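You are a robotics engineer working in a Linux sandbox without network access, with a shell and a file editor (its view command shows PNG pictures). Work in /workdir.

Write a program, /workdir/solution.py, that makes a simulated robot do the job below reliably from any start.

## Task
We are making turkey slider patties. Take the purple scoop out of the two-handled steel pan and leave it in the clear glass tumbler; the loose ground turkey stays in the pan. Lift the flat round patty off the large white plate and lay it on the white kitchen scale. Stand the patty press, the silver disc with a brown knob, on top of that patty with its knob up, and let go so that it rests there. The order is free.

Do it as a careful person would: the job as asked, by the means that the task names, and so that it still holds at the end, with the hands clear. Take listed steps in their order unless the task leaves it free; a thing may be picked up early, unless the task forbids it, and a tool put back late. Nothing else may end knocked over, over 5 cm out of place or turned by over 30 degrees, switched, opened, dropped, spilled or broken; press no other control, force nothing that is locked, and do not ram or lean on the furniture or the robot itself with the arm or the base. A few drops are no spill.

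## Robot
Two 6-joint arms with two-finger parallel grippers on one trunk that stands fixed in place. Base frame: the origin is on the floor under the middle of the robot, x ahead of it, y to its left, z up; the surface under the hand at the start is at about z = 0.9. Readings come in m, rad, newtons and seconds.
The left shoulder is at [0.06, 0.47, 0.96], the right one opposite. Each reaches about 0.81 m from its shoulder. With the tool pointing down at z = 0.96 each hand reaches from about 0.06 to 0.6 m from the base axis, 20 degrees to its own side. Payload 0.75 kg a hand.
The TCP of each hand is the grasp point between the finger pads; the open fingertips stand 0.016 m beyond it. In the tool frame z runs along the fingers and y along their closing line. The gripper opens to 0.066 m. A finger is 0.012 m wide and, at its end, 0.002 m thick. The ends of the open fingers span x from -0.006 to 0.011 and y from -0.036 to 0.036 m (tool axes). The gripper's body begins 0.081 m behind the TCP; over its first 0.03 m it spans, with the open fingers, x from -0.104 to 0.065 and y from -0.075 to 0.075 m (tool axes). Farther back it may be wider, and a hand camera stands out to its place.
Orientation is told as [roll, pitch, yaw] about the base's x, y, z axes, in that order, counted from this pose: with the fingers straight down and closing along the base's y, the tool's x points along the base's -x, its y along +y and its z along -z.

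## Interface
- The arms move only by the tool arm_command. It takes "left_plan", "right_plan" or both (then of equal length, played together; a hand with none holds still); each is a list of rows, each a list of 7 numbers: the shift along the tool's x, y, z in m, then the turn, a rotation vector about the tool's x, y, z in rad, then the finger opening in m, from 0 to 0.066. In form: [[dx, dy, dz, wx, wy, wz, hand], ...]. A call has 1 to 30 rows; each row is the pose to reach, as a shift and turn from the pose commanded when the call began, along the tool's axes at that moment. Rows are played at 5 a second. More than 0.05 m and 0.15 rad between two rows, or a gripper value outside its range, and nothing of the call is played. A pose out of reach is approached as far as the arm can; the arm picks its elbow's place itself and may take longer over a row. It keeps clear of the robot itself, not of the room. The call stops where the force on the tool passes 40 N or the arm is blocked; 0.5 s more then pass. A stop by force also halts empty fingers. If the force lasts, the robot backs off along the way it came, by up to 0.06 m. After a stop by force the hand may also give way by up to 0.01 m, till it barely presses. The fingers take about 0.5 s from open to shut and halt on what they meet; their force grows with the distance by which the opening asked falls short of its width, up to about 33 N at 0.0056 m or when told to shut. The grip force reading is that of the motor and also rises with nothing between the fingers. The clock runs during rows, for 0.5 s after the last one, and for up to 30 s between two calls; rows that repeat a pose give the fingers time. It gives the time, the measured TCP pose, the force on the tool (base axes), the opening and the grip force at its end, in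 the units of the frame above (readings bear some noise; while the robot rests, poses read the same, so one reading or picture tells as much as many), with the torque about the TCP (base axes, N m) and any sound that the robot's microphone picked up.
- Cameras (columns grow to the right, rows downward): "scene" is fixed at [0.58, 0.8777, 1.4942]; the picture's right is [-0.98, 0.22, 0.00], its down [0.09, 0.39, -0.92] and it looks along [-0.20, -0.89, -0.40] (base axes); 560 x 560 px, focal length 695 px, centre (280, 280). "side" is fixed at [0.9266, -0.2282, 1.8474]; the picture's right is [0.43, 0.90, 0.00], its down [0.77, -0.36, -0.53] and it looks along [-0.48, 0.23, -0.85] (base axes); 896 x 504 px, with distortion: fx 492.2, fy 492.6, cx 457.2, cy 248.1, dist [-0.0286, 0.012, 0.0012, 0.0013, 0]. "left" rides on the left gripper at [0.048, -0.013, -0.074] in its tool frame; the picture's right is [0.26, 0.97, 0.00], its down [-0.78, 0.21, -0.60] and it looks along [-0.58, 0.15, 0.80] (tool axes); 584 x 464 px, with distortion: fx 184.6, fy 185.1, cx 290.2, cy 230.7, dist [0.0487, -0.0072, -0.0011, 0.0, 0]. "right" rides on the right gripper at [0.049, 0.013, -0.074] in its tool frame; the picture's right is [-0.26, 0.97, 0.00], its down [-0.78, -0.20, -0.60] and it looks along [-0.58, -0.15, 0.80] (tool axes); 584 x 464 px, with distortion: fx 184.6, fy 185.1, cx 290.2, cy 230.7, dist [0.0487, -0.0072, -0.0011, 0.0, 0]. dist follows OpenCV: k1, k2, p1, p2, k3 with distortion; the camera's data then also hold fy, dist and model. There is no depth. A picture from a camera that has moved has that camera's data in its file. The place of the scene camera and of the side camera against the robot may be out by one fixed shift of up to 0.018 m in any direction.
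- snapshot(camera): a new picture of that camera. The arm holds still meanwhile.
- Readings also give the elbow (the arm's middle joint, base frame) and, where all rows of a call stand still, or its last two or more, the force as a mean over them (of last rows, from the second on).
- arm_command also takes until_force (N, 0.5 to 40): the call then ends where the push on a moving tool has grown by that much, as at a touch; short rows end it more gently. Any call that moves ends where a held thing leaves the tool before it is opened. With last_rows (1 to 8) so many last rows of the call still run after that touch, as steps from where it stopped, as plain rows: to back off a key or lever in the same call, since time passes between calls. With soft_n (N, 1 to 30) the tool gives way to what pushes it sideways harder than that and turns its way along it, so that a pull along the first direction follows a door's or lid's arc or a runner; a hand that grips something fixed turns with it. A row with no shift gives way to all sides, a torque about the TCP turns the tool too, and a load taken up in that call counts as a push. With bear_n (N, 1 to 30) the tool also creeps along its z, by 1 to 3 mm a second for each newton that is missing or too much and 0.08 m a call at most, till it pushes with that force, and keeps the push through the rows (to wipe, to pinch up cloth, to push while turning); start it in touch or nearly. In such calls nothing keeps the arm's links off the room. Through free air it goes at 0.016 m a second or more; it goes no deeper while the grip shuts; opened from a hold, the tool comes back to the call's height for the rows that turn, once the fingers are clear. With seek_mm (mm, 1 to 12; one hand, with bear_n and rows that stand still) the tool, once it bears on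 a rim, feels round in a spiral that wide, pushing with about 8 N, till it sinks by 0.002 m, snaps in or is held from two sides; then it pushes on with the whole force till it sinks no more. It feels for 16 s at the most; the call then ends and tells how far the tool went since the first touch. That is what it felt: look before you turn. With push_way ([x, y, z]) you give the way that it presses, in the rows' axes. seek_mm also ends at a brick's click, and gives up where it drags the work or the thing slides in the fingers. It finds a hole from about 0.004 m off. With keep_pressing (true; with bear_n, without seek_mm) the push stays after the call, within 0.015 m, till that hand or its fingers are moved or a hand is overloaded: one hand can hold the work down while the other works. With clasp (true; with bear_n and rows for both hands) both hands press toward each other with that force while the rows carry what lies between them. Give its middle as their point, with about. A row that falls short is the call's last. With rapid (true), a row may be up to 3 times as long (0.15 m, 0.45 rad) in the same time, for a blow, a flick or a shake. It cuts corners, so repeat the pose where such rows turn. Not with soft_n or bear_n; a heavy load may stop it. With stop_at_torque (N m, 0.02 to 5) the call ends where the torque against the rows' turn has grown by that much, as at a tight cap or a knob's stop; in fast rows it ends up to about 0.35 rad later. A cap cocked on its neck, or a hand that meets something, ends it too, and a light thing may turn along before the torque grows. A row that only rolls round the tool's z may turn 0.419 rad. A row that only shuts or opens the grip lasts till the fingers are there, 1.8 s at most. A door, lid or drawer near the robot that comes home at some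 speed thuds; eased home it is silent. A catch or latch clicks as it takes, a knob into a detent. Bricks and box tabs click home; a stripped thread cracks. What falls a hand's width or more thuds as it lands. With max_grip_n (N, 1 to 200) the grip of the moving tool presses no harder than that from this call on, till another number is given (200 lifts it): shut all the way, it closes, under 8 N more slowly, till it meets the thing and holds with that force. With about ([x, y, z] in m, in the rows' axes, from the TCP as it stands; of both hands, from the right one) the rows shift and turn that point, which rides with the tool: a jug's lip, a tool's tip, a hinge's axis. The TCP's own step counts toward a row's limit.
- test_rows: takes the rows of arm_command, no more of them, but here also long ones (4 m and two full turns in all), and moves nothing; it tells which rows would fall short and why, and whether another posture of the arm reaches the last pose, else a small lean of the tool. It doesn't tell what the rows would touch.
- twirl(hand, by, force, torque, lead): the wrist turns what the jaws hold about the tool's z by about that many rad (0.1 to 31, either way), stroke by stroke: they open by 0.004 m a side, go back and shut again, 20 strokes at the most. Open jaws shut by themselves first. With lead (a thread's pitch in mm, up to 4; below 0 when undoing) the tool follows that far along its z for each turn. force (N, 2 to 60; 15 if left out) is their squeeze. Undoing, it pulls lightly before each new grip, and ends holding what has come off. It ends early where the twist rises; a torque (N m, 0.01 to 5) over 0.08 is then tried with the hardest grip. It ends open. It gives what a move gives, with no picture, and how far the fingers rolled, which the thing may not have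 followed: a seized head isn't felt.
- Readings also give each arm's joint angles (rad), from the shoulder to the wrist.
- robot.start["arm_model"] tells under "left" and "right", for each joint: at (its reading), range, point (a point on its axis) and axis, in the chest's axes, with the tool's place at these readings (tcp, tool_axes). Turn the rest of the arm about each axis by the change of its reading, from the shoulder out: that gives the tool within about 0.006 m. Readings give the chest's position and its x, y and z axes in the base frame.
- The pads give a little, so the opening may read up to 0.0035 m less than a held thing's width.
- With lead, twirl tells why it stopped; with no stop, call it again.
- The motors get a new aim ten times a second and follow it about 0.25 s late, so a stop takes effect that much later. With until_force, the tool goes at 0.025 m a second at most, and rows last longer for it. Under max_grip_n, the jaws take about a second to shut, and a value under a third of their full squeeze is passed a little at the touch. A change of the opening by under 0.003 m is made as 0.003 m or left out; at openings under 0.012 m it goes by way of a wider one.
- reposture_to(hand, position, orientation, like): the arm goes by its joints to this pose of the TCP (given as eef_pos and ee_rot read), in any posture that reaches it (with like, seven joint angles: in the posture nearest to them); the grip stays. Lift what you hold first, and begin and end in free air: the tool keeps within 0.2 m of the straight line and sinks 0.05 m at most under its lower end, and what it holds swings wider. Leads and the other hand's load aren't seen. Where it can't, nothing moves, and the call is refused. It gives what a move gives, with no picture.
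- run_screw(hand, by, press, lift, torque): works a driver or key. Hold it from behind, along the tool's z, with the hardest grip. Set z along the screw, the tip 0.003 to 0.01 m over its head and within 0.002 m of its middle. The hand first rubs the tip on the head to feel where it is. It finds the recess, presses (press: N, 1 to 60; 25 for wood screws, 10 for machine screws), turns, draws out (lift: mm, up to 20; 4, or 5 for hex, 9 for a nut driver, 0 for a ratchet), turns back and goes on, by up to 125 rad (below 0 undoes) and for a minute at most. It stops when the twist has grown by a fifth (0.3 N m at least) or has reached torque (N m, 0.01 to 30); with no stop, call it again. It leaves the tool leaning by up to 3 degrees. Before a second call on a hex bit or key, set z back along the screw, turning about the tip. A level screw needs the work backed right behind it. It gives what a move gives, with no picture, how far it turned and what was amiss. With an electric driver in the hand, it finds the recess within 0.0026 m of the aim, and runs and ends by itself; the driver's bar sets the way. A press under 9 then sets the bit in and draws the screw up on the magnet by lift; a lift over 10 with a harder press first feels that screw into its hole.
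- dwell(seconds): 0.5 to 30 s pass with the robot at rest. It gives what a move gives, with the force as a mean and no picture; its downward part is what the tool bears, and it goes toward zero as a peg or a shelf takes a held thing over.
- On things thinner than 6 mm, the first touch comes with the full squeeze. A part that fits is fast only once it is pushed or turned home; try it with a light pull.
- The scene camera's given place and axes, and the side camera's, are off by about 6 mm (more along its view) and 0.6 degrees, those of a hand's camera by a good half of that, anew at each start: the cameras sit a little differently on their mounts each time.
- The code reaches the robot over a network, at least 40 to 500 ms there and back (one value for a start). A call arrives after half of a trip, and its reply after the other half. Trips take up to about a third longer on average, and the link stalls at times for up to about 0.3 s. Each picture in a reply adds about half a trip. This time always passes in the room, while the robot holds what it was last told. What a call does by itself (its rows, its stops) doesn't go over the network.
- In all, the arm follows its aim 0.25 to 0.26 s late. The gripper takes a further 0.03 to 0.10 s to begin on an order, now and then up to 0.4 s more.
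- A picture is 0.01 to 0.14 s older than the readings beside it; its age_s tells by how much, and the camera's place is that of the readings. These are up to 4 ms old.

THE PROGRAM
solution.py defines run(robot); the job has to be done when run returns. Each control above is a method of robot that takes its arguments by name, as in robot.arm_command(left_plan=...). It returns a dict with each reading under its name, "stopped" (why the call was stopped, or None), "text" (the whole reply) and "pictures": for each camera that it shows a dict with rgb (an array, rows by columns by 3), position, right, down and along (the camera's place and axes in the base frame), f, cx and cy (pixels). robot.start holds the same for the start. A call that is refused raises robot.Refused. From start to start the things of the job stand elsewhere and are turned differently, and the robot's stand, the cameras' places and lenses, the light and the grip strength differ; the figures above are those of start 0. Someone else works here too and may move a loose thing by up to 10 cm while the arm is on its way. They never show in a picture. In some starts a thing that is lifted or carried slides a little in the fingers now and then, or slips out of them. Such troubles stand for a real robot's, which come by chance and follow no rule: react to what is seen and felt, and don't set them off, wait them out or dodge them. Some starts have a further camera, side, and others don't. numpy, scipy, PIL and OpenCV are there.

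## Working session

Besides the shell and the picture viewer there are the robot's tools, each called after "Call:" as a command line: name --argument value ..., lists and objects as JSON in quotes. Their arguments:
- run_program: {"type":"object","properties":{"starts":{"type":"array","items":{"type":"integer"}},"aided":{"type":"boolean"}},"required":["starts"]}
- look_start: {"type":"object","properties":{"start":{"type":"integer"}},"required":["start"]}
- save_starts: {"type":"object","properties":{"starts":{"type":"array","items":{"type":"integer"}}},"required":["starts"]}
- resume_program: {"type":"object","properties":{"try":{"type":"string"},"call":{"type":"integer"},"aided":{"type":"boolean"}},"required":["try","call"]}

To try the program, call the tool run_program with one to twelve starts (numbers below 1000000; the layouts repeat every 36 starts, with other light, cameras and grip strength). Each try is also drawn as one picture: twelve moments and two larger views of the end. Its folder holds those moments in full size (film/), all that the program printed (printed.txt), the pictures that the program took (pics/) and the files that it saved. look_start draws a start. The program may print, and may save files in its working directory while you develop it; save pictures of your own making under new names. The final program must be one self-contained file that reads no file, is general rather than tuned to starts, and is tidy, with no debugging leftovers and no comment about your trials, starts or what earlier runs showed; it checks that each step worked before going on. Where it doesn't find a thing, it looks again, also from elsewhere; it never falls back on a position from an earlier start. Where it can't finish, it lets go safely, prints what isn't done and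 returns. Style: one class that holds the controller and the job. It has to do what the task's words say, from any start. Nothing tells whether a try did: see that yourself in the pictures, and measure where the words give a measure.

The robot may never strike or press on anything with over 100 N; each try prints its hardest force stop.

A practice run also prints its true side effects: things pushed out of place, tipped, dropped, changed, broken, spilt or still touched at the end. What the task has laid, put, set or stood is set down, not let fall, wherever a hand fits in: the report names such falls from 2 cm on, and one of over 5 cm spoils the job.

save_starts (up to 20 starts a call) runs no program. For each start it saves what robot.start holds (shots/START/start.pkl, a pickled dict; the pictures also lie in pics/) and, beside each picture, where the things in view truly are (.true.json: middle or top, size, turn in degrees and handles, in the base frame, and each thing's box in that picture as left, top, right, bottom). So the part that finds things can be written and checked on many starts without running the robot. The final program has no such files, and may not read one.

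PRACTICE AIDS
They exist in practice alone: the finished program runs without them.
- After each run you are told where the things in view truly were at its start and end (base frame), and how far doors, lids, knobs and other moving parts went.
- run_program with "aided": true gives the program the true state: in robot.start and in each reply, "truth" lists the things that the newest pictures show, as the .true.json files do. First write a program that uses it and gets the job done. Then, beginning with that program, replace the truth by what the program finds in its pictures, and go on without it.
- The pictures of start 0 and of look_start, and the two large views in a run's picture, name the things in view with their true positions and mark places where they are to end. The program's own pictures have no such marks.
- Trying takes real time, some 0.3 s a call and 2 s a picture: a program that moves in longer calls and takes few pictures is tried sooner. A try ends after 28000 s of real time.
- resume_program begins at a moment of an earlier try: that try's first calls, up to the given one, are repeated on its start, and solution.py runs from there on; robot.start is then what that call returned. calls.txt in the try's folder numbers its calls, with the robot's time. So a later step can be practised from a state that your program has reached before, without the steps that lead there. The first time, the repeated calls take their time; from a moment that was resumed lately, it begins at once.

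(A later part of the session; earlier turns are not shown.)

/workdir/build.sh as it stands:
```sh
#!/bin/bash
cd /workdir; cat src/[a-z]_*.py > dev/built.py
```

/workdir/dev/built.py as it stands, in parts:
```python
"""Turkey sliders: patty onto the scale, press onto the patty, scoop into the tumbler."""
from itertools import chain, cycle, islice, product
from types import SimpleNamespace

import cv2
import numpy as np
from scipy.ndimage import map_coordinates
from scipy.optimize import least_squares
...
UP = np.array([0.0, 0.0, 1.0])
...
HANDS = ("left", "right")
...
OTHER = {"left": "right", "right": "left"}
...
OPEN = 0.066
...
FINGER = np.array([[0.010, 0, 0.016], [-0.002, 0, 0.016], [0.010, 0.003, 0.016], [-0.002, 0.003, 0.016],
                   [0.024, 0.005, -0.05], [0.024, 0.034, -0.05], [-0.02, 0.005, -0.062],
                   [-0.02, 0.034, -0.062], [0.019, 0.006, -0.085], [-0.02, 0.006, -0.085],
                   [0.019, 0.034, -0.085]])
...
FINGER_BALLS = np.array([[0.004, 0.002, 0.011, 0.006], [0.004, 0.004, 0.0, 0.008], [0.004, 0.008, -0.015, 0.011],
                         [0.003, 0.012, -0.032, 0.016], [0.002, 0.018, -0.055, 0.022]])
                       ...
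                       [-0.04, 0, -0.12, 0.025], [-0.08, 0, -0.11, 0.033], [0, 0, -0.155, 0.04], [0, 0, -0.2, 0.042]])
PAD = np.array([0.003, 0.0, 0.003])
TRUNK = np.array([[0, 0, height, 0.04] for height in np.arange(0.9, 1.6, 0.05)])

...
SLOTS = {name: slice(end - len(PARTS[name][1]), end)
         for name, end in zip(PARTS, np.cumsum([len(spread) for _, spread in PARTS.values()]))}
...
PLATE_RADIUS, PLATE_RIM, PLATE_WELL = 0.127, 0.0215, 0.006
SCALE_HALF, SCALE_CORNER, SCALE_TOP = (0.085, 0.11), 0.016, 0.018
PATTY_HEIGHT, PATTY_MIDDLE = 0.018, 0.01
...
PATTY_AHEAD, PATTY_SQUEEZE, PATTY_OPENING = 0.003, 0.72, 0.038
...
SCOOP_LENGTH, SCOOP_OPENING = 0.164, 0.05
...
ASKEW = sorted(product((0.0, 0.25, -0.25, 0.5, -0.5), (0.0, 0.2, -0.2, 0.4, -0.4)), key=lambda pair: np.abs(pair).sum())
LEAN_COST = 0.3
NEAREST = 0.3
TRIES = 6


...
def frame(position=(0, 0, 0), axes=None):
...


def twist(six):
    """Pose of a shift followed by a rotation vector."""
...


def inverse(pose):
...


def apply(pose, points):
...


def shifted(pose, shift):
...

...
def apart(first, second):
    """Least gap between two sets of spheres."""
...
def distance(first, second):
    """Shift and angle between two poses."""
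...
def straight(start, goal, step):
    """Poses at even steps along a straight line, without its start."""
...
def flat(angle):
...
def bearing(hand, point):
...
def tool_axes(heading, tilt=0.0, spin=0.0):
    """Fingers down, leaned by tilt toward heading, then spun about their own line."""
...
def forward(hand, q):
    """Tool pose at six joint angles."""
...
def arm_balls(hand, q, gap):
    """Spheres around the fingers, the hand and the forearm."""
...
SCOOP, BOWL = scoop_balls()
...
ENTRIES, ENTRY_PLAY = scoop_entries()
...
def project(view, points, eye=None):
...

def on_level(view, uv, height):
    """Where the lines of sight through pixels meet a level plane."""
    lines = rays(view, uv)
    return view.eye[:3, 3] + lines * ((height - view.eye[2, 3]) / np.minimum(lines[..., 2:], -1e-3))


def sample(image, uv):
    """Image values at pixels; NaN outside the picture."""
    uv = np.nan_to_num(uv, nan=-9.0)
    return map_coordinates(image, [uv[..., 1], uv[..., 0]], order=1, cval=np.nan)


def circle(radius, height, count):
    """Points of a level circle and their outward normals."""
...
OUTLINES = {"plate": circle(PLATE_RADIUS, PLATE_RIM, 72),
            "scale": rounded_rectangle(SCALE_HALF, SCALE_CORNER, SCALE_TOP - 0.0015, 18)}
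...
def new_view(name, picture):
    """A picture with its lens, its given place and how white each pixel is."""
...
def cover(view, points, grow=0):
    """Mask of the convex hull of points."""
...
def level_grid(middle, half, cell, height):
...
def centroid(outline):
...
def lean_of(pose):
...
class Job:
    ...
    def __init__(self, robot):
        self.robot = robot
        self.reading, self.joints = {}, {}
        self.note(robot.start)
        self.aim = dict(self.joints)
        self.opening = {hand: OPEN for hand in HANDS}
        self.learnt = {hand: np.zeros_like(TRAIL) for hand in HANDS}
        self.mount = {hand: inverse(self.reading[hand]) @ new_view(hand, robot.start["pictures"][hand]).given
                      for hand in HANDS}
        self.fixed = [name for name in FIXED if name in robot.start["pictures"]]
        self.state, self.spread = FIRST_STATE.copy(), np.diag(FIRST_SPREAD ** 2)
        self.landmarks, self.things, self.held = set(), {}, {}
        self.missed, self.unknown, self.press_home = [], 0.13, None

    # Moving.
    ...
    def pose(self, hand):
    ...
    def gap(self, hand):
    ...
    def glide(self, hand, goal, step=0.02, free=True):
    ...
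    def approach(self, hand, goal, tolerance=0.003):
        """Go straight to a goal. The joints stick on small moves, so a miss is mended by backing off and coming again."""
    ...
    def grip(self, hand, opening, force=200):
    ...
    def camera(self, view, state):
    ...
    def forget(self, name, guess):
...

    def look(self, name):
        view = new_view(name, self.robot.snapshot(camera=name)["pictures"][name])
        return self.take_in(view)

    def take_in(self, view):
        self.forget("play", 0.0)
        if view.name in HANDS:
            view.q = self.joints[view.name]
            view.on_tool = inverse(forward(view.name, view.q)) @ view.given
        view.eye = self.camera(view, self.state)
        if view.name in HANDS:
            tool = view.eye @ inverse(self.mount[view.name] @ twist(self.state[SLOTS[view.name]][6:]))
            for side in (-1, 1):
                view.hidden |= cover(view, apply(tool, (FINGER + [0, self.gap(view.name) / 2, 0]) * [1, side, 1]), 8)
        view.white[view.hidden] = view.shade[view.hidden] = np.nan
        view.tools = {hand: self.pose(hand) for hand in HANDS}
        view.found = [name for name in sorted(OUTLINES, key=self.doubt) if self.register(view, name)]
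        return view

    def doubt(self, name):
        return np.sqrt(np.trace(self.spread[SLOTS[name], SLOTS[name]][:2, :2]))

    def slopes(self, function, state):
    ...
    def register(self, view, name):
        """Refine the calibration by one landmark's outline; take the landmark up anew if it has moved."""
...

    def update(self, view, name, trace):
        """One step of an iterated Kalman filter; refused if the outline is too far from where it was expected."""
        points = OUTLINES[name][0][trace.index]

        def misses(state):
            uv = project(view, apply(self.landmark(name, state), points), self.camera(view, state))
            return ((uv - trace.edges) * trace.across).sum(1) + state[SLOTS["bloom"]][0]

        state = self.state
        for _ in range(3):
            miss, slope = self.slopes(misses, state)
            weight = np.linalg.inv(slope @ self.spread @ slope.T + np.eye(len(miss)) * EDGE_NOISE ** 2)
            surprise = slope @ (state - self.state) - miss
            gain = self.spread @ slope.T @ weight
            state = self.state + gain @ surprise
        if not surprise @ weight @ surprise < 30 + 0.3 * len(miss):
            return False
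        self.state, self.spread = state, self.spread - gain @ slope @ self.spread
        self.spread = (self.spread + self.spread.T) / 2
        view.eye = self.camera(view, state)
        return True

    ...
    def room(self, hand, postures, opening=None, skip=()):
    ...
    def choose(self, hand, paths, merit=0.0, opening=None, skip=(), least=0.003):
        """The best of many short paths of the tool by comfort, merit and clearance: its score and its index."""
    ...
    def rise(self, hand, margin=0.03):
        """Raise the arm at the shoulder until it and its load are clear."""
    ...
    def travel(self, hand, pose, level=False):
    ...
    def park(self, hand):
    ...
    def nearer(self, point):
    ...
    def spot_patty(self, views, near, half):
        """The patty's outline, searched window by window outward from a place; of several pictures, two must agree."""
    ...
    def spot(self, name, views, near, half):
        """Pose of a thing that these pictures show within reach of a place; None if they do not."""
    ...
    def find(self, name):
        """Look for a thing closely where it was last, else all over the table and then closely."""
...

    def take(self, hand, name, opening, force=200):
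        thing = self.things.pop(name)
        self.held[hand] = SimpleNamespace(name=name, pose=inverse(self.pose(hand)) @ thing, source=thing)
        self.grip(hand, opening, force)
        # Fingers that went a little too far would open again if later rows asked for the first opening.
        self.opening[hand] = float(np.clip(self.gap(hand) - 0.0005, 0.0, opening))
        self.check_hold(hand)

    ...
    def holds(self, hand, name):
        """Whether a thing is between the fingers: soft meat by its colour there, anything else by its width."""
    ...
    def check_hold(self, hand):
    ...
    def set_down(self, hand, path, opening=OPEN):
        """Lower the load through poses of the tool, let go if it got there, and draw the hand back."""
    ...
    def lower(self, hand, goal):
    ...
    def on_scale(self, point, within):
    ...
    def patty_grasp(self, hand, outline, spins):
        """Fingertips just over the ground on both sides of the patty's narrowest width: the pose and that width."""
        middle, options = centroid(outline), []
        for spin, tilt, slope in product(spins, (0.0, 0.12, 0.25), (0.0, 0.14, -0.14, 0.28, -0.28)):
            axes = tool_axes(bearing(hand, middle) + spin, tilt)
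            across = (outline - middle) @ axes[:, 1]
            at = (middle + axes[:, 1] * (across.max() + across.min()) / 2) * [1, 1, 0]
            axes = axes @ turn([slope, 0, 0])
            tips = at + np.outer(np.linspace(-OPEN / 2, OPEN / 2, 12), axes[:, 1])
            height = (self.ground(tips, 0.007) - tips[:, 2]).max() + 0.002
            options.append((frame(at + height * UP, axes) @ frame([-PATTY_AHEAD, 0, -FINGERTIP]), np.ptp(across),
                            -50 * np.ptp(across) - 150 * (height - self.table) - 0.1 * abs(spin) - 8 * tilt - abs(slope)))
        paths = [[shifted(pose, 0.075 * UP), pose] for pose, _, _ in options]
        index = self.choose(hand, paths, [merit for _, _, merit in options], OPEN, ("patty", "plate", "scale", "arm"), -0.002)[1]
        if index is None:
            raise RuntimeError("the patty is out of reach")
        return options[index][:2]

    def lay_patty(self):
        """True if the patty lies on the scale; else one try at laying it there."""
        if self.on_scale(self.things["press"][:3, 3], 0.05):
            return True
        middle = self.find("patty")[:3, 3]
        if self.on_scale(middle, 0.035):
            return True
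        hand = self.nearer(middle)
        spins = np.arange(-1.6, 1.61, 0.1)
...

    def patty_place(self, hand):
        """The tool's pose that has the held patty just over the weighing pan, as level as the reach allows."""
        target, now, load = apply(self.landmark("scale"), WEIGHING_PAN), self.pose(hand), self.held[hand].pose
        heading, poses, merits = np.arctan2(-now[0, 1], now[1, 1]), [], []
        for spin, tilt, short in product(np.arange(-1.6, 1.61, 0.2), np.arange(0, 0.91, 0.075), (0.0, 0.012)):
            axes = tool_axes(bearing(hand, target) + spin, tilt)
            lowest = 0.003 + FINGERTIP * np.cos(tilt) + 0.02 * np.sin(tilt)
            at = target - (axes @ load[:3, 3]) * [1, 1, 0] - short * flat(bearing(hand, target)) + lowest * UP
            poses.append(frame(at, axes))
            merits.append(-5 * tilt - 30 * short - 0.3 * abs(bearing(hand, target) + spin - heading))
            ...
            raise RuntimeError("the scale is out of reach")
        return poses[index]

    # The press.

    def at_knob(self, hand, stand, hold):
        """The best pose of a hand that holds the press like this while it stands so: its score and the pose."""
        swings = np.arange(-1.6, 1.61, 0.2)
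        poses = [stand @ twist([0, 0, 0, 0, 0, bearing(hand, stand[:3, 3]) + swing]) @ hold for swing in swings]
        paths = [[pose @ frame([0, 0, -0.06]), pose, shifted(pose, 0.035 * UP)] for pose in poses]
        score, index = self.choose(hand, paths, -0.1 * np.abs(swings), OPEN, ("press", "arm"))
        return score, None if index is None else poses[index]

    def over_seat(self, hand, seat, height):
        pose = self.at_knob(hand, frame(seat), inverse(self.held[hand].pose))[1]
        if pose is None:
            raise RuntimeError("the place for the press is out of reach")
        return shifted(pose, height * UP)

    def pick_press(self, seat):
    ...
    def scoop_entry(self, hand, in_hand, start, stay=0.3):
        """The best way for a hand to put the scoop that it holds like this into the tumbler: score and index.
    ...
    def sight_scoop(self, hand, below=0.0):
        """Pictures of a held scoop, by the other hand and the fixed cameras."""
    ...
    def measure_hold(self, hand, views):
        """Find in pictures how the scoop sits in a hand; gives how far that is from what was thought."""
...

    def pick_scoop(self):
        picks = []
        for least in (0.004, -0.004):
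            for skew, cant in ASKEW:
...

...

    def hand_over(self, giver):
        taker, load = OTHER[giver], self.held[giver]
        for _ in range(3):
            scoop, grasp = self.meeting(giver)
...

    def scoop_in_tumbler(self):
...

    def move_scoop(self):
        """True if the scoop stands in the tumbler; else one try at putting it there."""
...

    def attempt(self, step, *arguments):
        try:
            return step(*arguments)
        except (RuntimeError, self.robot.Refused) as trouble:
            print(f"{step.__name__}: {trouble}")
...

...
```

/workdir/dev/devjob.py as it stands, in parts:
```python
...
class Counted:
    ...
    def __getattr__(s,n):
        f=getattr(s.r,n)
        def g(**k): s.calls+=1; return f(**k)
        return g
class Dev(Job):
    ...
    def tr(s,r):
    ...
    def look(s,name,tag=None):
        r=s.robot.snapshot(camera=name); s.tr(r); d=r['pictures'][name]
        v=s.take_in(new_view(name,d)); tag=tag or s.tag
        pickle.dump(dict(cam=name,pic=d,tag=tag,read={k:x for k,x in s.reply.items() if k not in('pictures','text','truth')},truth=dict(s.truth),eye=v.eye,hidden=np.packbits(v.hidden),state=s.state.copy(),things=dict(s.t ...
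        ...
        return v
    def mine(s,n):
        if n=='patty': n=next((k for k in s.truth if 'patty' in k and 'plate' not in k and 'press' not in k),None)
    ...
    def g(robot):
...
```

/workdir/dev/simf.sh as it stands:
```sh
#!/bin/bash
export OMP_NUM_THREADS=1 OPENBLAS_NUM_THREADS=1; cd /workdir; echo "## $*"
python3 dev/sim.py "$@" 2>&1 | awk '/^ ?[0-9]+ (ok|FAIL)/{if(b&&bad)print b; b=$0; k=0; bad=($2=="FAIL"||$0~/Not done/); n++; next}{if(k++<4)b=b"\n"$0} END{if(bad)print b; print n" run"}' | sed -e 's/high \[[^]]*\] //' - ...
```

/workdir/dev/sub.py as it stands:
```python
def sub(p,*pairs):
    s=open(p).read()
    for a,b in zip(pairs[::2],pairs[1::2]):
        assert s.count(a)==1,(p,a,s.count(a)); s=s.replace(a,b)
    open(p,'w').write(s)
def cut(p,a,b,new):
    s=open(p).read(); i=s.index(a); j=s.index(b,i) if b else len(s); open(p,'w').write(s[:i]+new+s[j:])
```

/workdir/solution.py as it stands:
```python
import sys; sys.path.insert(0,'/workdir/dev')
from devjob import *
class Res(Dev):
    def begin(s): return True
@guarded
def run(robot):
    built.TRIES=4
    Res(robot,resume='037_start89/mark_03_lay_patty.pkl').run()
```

View /workdir/runs/038_start89/film.png

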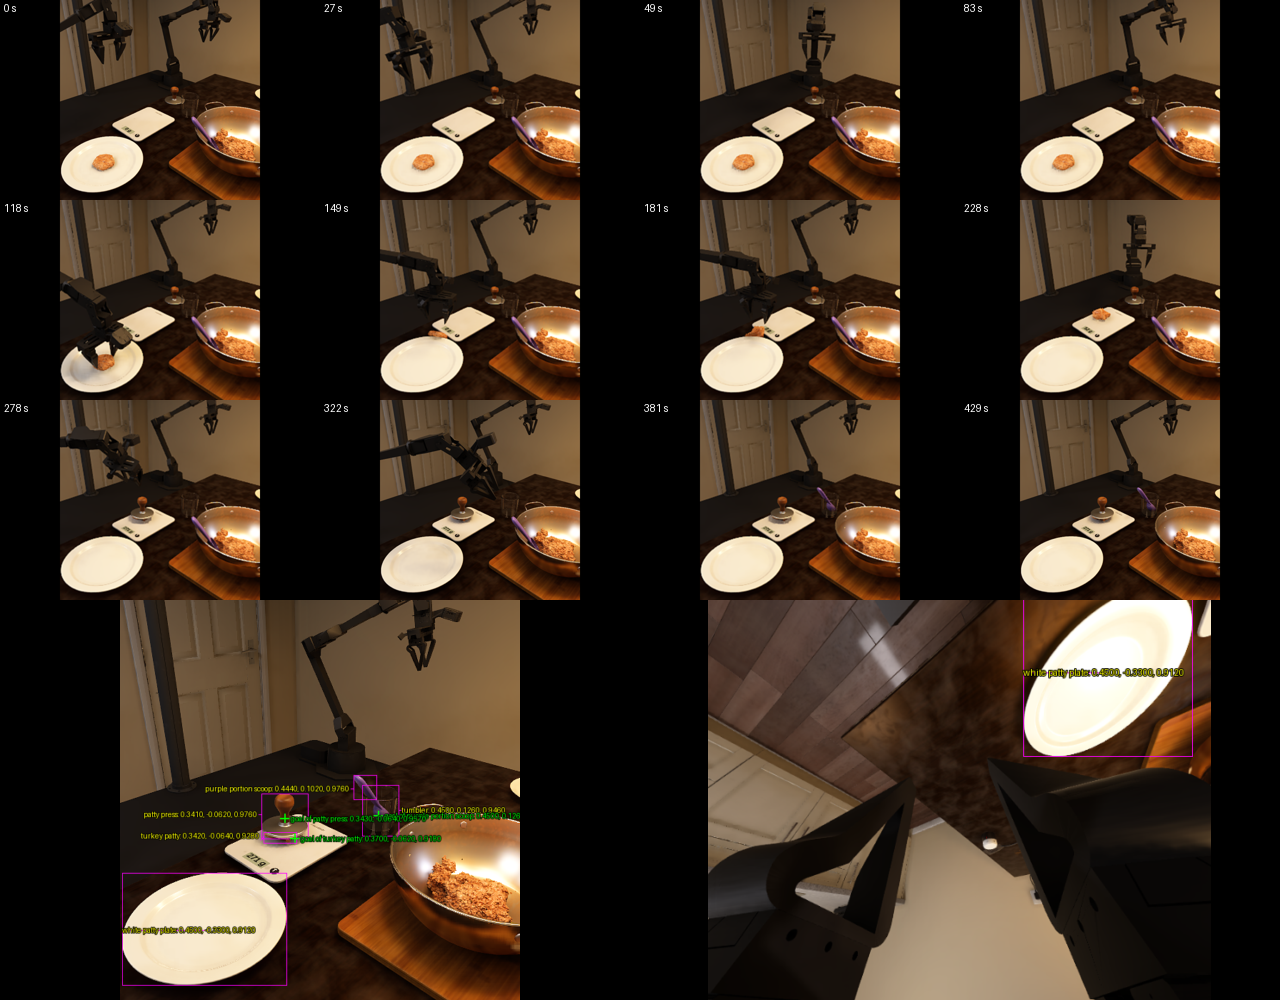

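```bash
cd /workdir; cp -r src src_bak_038; cat > dev/unused.py <<'E'
import ast,re,collections
s=open('dev/built.py').read(); t=ast.parse(s); words=collections.Counter(re.findall(r'[A-Za-z_]\w*',s))
names=set()
for n in ast.walk(t):
    if isinstance(n,(ast.FunctionDef,ast.ClassDef)):
        names.add(n.name)
        if isinstance(n,ast.FunctionDef):
            loads={x.id for x in ast.walk(n) if isinstance(x,ast.Name) and isinstance(x.ctx,ast.Load)}
            for a in [a.arg for a in n.args.args]+[x.id for x in ast.walk(n) if isinstance(x,ast.Name) and isinstance(x.ctx,ast.Store)]:
                if a not in loads and a not in('_','self'): print('unused local',n.name,a)
    if isinstance(n,(ast.Import,ast.ImportFrom)): names|={a.asname or a.name for a in n.names}
    if isinstance(n,ast.Attribute) and isinstance(n.ctx,ast.Store): names.add(n.attr)
for n in t.body:
    if isinstance(n,ast.Assign): names|={x.id for x in ast.walk(n) if isinstance(x,ast.Name) and isinstance(x.ctx,ast.Store)}
print('once:',[n for n in names if words[n]<2])
print('long:',collections.Counter(min(len(l)//5*5,140) for l in s.splitlines() if len(l)>120))
print('longest functions',sorted(((n.end_lineno-n.lineno,n.name) for n in ast.walk(t) if isinstance(n,ast.FunctionDef)),reverse=True)[:8])
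E
python dev/unused.py; grep -n "#" dev/built.py | cut -c1-150; grep -n "\.found\|take_in" dev/built.py; wc dev/built.py
```

```text
once: ['on_level', '__init__']
long: Counter({125: 22, 120: 15, 130: 5, 135: 2})
longest functions [(38, 'move_scoop'), (30, 'lay_patty'), (28, 'pick_scoop'), (27, 'meeting'), (24, 'spot_white'), (23, 'register'), (21, 'route'), (20, 'update')]
15:# The arms (m, rad).
21:# The elbow stays well bent: in a stretched arm the joints' friction reads as a force and stops the move.
28:# Corners of one finger in tool axes, with y counted outward from its pad.
33:# Spheres (x, y, z, radius) around one finger and around the rest of a hand; the last one is the wrist.
41:# How far each joint rests from its aim after moving up and after moving down, what each metre of reach adds to that,
42:# and how much it may vary.
47:# The calibration: its parts, each with a first guess and that guess's spread.
61:# The things (m); heights count from the table.
65:# The patty is pinched this far beyond its middle, to this share of its width and to this opening at the most.
73:# Level circles that show as edges (radius, height, weight), and the score from which a thing counts as seen.
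77:# Upright tubes to keep out of: x, y, inner radius, outer radius and top. The pan's hollow is for fingers to reach into.
86:# Sides to look from: swing about the vertical, tilt and spin of the hand.
89:# Ways round for a level load, best first: how far aside, how far up, and at which parts of the straight way.
92:# Other ways round: the arm is raised at the shoulder by so much at the start and at the goal.
94:# How far the fingers may stand askew to the scoop's handle and be canted about it, best first.
607:    # Moving.
731:    # Looking. Every picture that shows the plate or the scale refines where the arms and cameras truly are.
826:    # Planning. Arms and what they carry are spheres, the things on the table upright tubes.
935:    # Finding things.
1065:    # Taking and leaving.
1071:        # Fingers that went a little too far would open again if later rows asked for the first opening.
1108:    # The patty.
1178:    # The press.
1247:    # The scoop.
1413:    # The whole job.
755:        return self.take_in(view)
757:    def take_in(self, view):
769:        view.found = [name for name in sorted(OUTLINES, key=self.doubt) if self.register(view, name)]
 1480  9392 78326 dev/built.py
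```

```bash
cd /workdir; cat > /tmp/ed.py <<'E'
import sys; sys.path.insert(0,'dev')
from sub import *
import glob
def anyfile(*pairs):
    for a,b in zip(pairs[::2],pairs[1::2]):
        fs=[f for f in glob.glob('src/*.py') if a in open(f).read()]; assert len(fs)==1,(a,fs); sub(fs[0],a,b)
f=[f for f in glob.glob('src/*.py') if 'def on_level' in open(f).read()][0]
cut(f,'def on_level(','def sample(','')
cut('src/d_calibration.py','    def look(self, name):','    def doubt(','''    def look(self, name):
        """A new picture, with the camera's calibrated place and the hand's own fingers masked."""
        view = new_view(name, self.robot.snapshot(camera=name)["pictures"][name])
        self.forget("play", 0.0)
        if name in HANDS:
            view.q = self.joints[name]
            view.on_tool = inverse(forward(name, view.q)) @ view.given
        view.eye = self.camera(view, self.state)
        if name in HANDS:
            tool = view.eye @ inverse(self.mount[name] @ twist(self.state[SLOTS[name]][6:]))
            for side in (-1, 1):
                view.hidden |= cover(view, apply(tool, (FINGER + [0, self.gap(name) / 2, 0]) * [1, side, 1]), 8)
        view.white[view.hidden] = view.shade[view.hidden] = np.nan
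        view.tools = {hand: self.pose(hand) for hand in HANDS}
        for landmark in sorted(OUTLINES, key=self.doubt):
            self.register(view, landmark)
        return view

''')
anyfile(
'''"""Turkey sliders: patty onto the scale, press onto the patty, scoop into the tumbler."""
''','''"""Turkey sliders: patty onto the scale, press onto the patty, scoop into the tumbler.

The white plate and the scale serve as landmarks by which the arms and cameras are calibrated. Each thing is found in
pictures, looked at again from close by before it is taken, and checked in its new place. Poses are 4 x 4 matrices in
the base frame; a posture is an arm's six moving joint angles.
"""
''',
'PAD = np.array([0.003, 0.0, 0.003])\n','# The middle of the finger pads in tool axes, and spheres around the trunk.\nPAD = np.array([0.003, 0.0, 0.003])\n',
'''LEAN_COST = 0.3
NEAREST = 0.3
TRIES = 6
''','''# What a radian of lean takes off the press's score, and how near to the trunk a level load may be carried.
LEAN_COST, NEAREST = 0.3, 0.3
TRIES = 6
''',
'''        self.missed, self.unknown, self.press_home = [], 0.13, None
''','''        # Grasps at which the scoop was lost, the height to keep while the table is unknown, and a free place for the press.
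        self.missed, self.unknown, self.press_home = [], 0.13, None
''',
'except (RuntimeError, self.robot.Refused) as trouble:','except (RuntimeError, ValueError, self.robot.Refused) as trouble:',
'''    def attempt(self, step, *arguments):
''','''    def attempt(self, step, *arguments):
        """What a step gives; None, with the reason printed, if it could not be carried out."""
''',
'''    def take(self, hand, name, opening, force=200):
''','''    def take(self, hand, name, opening, force=200):
        """Close the fingers on a thing and check that it is between them."""
''',
'''    def update(self, view, name, trace):''','''    def update(self, view, name, trace):''')
cut('src/g_job.py','    def lay_patty(self):','    def patty_place(','''    def pick_patty(self, middle):
        """Pinch the patty softly, as two pictures from above show it, and lift it; gives the hand."""
        hand, spins = self.nearer(middle), np.arange(-1.6, 1.61, 0.1)
        grasp = self.patty_grasp(hand, middle + circle(0.033, PATTY_MIDDLE, 64)[0], spins)[0]
        self.grip(hand, OPEN)
        for _ in range(2):
            self.travel(hand, shifted(grasp, 0.075 * UP))
            outline = self.spot_patty([self.look(hand)], middle, 0.0)
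            if outline is None or np.linalg.norm((centroid(outline) - middle)[:2]) > 0.015:
                raise RuntimeError("the patty is no longer where it was")
            grasp, width = self.patty_grasp(hand, outline, spins)
            spins = [np.arctan2(-grasp[0, 1], grasp[1, 1]) - bearing(hand, middle)]
        self.things["patty"] = frame(centroid(outline))
        self.approach(hand, shifted(grasp, 0.024 * UP), 0.002)
        self.glide(hand, grasp, 0.004, free=False)
        self.take(hand, "patty", min(PATTY_SQUEEZE * width, PATTY_OPENING), 12)
        for height, step in ((0.012, 0.003), (0.04, 0.005)):
            self.glide(hand, shifted(grasp, height * UP), step)
        self.check_hold(hand)
        return hand

''')
sub('src/g_job.py','''        return poses[index]

    # The press.''','''        return poses[index]

    def lay_patty(self):
        """True if the patty lies on the scale; else one try at laying it there."""
        if self.on_scale(self.things["press"][:3, 3], 0.05) and self.on_scale(self.things["patty"][:3, 3], 0.035):
            return True
        middle = self.find("patty")[:3, 3]
        if self.on_scale(middle, 0.035):
            return True
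        hand = self.pick_patty(middle)
        self.travel(hand, shifted(self.patty_place(hand), 0.028 * UP), level=True)
        self.check_hold(hand)
        place = self.patty_place(hand)
        self.glide(hand, shifted(place, 0.02 * UP), 0.01)
        self.lower(hand, place)
        return False

    # The press.''')
cut('src/g_job.py','    def move_scoop(self):',None,'''    def over_tumbler(self, hand):
        """Bring the held scoop over the tumbler and sight both there; gives the scoop's way in."""
        load = self.held[hand]
        for sighted in range(4):
            index = self.scoop_entry(hand, load.pose, self.pose(hand), 1.5 if sighted else 0.3)[1]
            if index is None:
                raise RuntimeError("the tumbler is out of reach")
            entry = self.things["tumbler"] @ ENTRIES[index]
            self.park(OTHER[hand])
            shift, angle = distance(self.pose(hand) @ load.pose, entry[0])
            if sighted and shift < 0.05 and angle < 0.6:
                return entry
            self.travel(hand, entry[0] @ inverse(load.pose))
            views = self.sight_scoop(hand, 0.05)
            self.measure_hold(hand, views)
            tumbler = self.spot("tumbler", views, self.things["tumbler"][:3, 3], 0.12)
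            if tumbler is None:
                raise RuntimeError("the tumbler is no longer where it was")
            self.things["tumbler"] = tumbler
        raise RuntimeError("the scoop does not get over the tumbler")

    def move_scoop(self):
        """True if the scoop stands in the tumbler; else one try at putting it there."""
        self.find("tumbler")
        if not self.held:
            self.find("scoop")
            if self.scoop_in_tumbler():
                return True
            self.pick_scoop()
        hand, load = next(iter(self.held.items()))
        for _ in range(3):
            if self.scoop_entry(hand, load.pose, self.pose(hand))[1] is None:
                self.hand_over(hand)
                hand = next(iter(self.held))
        entry, bowl = self.over_tumbler(hand), frame(BOWL[:, :3].mean(0))
        path = [pose @ inverse(load.pose @ bowl) for pose in straight(*(entry @ bowl), 0.005)]
        self.glide(hand, entry[0] @ inverse(load.pose), 0.008)
        self.glide(hand, path[2], 0.005)
        self.check_hold(hand)
        self.set_down(hand, path[3:], SCOOP_OPENING)
        self.rise(hand)
        return False
''')
sub('src/g_job.py','''    def pick_scoop(self):
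''','''    def pick_scoop(self):
        """Take the scoop by its handle and draw it out along that."""
''','''    def hand_over(self, giver):
''','''    def hand_over(self, giver):
        """Pass the scoop to the other hand; the giver lets go only once the taker holds it."""
''')
sub('dev/devjob.py','''        def g(**k): s.calls+=1; return f(**k)''','''        def g(**k): s.calls+=1; s.last=f(**k); return s.last''',
'''        r=s.robot.snapshot(camera=name); s.tr(r); d=r['pictures'][name]
        v=s.take_in(new_view(name,d)); tag=tag or s.tag''','''        s.found=[]; v=super().look(name); v.found=s.found; r=s.robot.last; s.tr(r); d=r['pictures'][name]; tag=tag or s.tag''',
'''    def mine(s,n):''','''    def register(s,v,n):
        r=super().register(v,n)
        if r: s.found.append(n)
        return r
    def mine(s,n):''')
E
python /tmp/ed.py; ./build.sh; python dev/unused.py; awk 'length>128{print FNR": "$0}' dev/built.py
```

```text
once: ['__init__']
long: Counter({125: 22, 120: 16, 130: 5, 135: 2})
longest functions [(29, 'pick_scoop'), (27, 'meeting'), (24, 'spot_white'), (23, 'register'), (21, 'route'), (20, 'update'), (20, 'play'), (20, 'pick_press')]
228:     bowl = [[0.0055 - 1.15 * size, *(np.sqrt(1 - size / 0.0125) * flat(angle)[:2] * (0.025, 0.028) + (0, SCOOP_LENGTH - 0.027)), size]
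260:         play, ahead = max(((bore - np.hypot(inside[:, 0] + ahead, inside[:, 1])).min(), ahead) for ahead in np.arange(0, 0.012, 0.001))
579:         middle = np.linalg.solve(np.einsum("n,nij->ij", weight, across), np.einsum("n,nij,nj->i", weight, across, sights.origins))
791:             middle, slope = self.slopes(lambda s: project(view, self.landmark(name, s)[:3, 3], self.camera(view, s)), self.state)
972:         plate = np.interp(radius, (0.6 * PLATE_RADIUS, PLATE_RADIUS), (PLATE_WELL, PLATE_RIM)) * (radius < PLATE_RADIUS + margin)
984:         for window in sorted(level_grid(near, (half, half), 0.04, 0.0).reshape(-1, 3), key=lambda at: np.linalg.norm(at - near)):
1127:         index = self.choose(hand, paths, [merit for _, _, merit in options], OPEN, ("patty", "plate", "scale", "arm"), -0.002)[1]
1203:         score, hand, tilt = max((min(self.at_knob(hand, end, holds[tilt])[0] for end in (stand, frame(seat))) - tilt, hand, tilt)
1238:         return np.linalg.norm(off[:2]) < 0.015 and off[2] > 0.006 and lean_of(press) < 0.15 and self.on_scale(press[:3, 3], 0.05)
1261:         return self.choose(hand, paths, np.minimum(ENTRY_PLAY / 0.006, 1.2) - stay * turned, SCOOP_OPENING, ("scoop", "arm"), 0.004)
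1331:         scoops = np.array([frame([x, y, self.table + z], tool_axes(heading, tilt, roll)) for x, y, z, heading, tilt, roll in product(
1342:             entry = max(self.scoop_entry(taker, inverse(grasp), grasp, 0.0)[0], -4 - 40 * apply(grasp, PAD)[2] + 2 * grasp[2, 2])
1348:                 if min(self.room(giver, giving[index], skip=("arm",)), self.room(taker, taking[index], skip=("arm",))) > 0.03 and \
1349:                         apart(*(arm_balls(*arm, OPEN)[10:] for arm in ((giver, giving[index, 0]), (taker, taking[index, 1])))) > 0.025:
```

```bash
cd /workdir; cat > /tmp/ed.py <<'E'
import sys; sys.path.insert(0,'dev')
from sub import *
import glob
def anyfile(*pairs):
    for a,b in zip(pairs[::2],pairs[1::2]):
        fs=[f for f in glob.glob('src/*.py') if a in open(f).read()]; assert len(fs)==1,(a,fs); sub(fs[0],a,b)
anyfile(
'''    bowl = [[0.0055 - 1.15 * size, *(np.sqrt(1 - size / 0.0125) * flat(angle)[:2] * (0.025, 0.028) + (0, SCOOP_LENGTH - 0.027)), size]
''','''    middle, radii = np.array([0, SCOOP_LENGTH - 0.027]), np.array([0.025, 0.028])
    bowl = [[0.0055 - 1.15 * size, *(middle + np.sqrt(1 - size / 0.0125) * radii * flat(angle)[:2]), size]
''',
'''.min(), ahead) for ahead in np.arange(0, 0.012, 0.001))''','''.min(), ahead)
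                          for ahead in np.arange(0, 0.012, 0.001))''',
'''np.einsum("n,nij->ij", weight, across), np.einsum(''','''np.einsum("n,nij->ij", weight, across),
                                 np.einsum(''',
'''            middle, slope = self.slopes(lambda s: project(view, self.landmark(name, s)[:3, 3], self.camera(view, s)), self.state)
''','''            middle, slope = self.slopes(lambda s: project(view, self.landmark(name, s)[:3, 3], self.camera(view, s)),
                                        self.state)
''',
'''        plate = np.interp(radius, (0.6 * PLATE_RADIUS, PLATE_RADIUS), (PLATE_WELL, PLATE_RIM)) * (radius < PLATE_RADIUS + margin)
        return self.table + np.maximum(SCALE_TOP * (out.max(-1) < margin), plate)
''','''        plate = np.interp(radius, (0.6 * PLATE_RADIUS, PLATE_RADIUS), (PLATE_WELL, PLATE_RIM))
        return self.table + np.maximum(SCALE_TOP * (out.max(-1) < margin), plate * (radius < PLATE_RADIUS + margin))
''',
'''        for window in sorted(level_grid(near, (half, half), 0.04, 0.0).reshape(-1, 3), key=lambda at: np.linalg.norm(at - near)):
''','''        windows = level_grid(near, (half, half), 0.04, 0.0).reshape(-1, 3)
        for window in sorted(windows, key=lambda at: np.linalg.norm(at - near)):
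''',
'''        paths = [[shifted(pose, 0.075 * UP), pose] for pose, _, _ in options]
        index = self.choose(hand, paths, [merit for _, _, merit in options], OPEN, ("patty", "plate", "scale", "arm"), -0.002)[1]
''','''        poses, widths, merits = zip(*options)
        paths = [[shifted(pose, 0.075 * UP), pose] for pose in poses]
        index = self.choose(hand, paths, merits, OPEN, ("patty", "plate", "scale", "arm"), -0.002)[1]
''','return options[index][:2]','return poses[index], widths[index]',
'''        score, hand, tilt = max((min(self.at_knob(hand, end, holds[tilt])[0] for end in (stand, frame(seat))) - tilt, hand, tilt)
''','''        ends = (stand, frame(seat))
        score, hand, tilt = max((min(self.at_knob(hand, end, holds[tilt])[0] for end in ends) - tilt, hand, tilt)
''',
'''        return np.linalg.norm(off[:2]) < 0.015 and off[2] > 0.006 and lean_of(press) < 0.15 and self.on_scale(press[:3, 3], 0.05)
''','''        seated = np.linalg.norm(off[:2]) < 0.015 and off[2] > 0.006 and lean_of(press) < 0.15
        return seated and self.on_scale(press[:3, 3], 0.05)
''',
'''        return self.choose(hand, paths, np.minimum(ENTRY_PLAY / 0.006, 1.2) - stay * turned, SCOOP_OPENING, ("scoop", "arm"), 0.004)
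''','''        merits = np.minimum(ENTRY_PLAY / 0.006, 1.2) - stay * turned
        return self.choose(hand, paths, merits, SCOOP_OPENING, ("scoop", "arm"), 0.004)
''',
'''        scoops = np.array([frame([x, y, self.table + z], tool_axes(heading, tilt, roll)) for x, y, z, heading, tilt, roll in product(
            tumbler[0] + np.array([-0.12, -0.06, 0.0]), (-0.08, 0.0, 0.08), (0.2, 0.26), np.arange(12) * np.pi / 6,
            (0.3, 0.7, 1.1), np.arange(8) * np.pi / 4)])
''','''        places = product(tumbler[0] + np.array([-0.12, -0.06, 0.0]), (-0.08, 0.0, 0.08), self.table + np.array([0.2, 0.26]))
        turns = product(np.arange(12) * np.pi / 6, (0.3, 0.7, 1.1), np.arange(8) * np.pi / 4)
        scoops = np.array([frame(place, tool_axes(*angles)) for place, angles in product(places, turns)])
''',
'''            entry = max(self.scoop_entry(taker, inverse(grasp), grasp, 0.0)[0], -4 - 40 * apply(grasp, PAD)[2] + 2 * grasp[2, 2])
''','''            handed_back = -4 - 40 * apply(grasp, PAD)[2] + 2 * grasp[2, 2]
            entry = max(self.scoop_entry(taker, inverse(grasp), grasp, 0.0)[0], handed_back)
''',
'''                if min(self.room(giver, giving[index], skip=("arm",)), self.room(taker, taking[index], skip=("arm",))) > 0.03 and \\
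                        apart(*(arm_balls(*arm, OPEN)[10:] for arm in ((giver, giving[index, 0]), (taker, taking[index, 1])))) > 0.025:
''','''                room = min(self.room(giver, giving[index], skip=("arm",)), self.room(taker, taking[index], skip=("arm",)))
                arms = [arm_balls(giver, giving[index, 0], OPEN), arm_balls(taker, taking[index, 1], OPEN)]
                if room > 0.03 and apart(*(arm[2 * len(FINGER_BALLS):] for arm in arms)) > 0.025:
''')
E
python /tmp/ed.py; ./build.sh; python dev/unused.py; python - <<'E'
import sys,importlib.util,numpy as np,glob
def load(d,n):
    open(f'/tmp/{n}.py','w').write(''.join(open(f).read() for f in sorted(glob.glob(d+'/[a-z]_*.py'))))
    s=importlib.util.spec_from_file_location(n,f'/tmp/{n}.py'); m=importlib.util.module_from_spec(s); s.loader.exec_module(m); return m
a,b=load('src','aa'),load('src_bak_038','bb'); print(np.abs(a.SCOOP-b.SCOOP).max(),np.abs(a.ENTRIES-b.ENTRIES).max())
E
dev/simf.sh; dev/simf.sh -d tumbler; cp dev/built.py solution.py
```

```text
once: ['__init__']
long: Counter({120: 18, 125: 15})
longest functions [(29, 'pick_scoop'), (29, 'meeting'), (24, 'spot_white'), (24, 'register'), (21, 'route'), (21, 'pick_press'), (20, 'update'), (20, 'play')]
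2.7755575615628914e-17 2.0816681711721685e-17
## 
36 run
## -d tumbler
36 run
```

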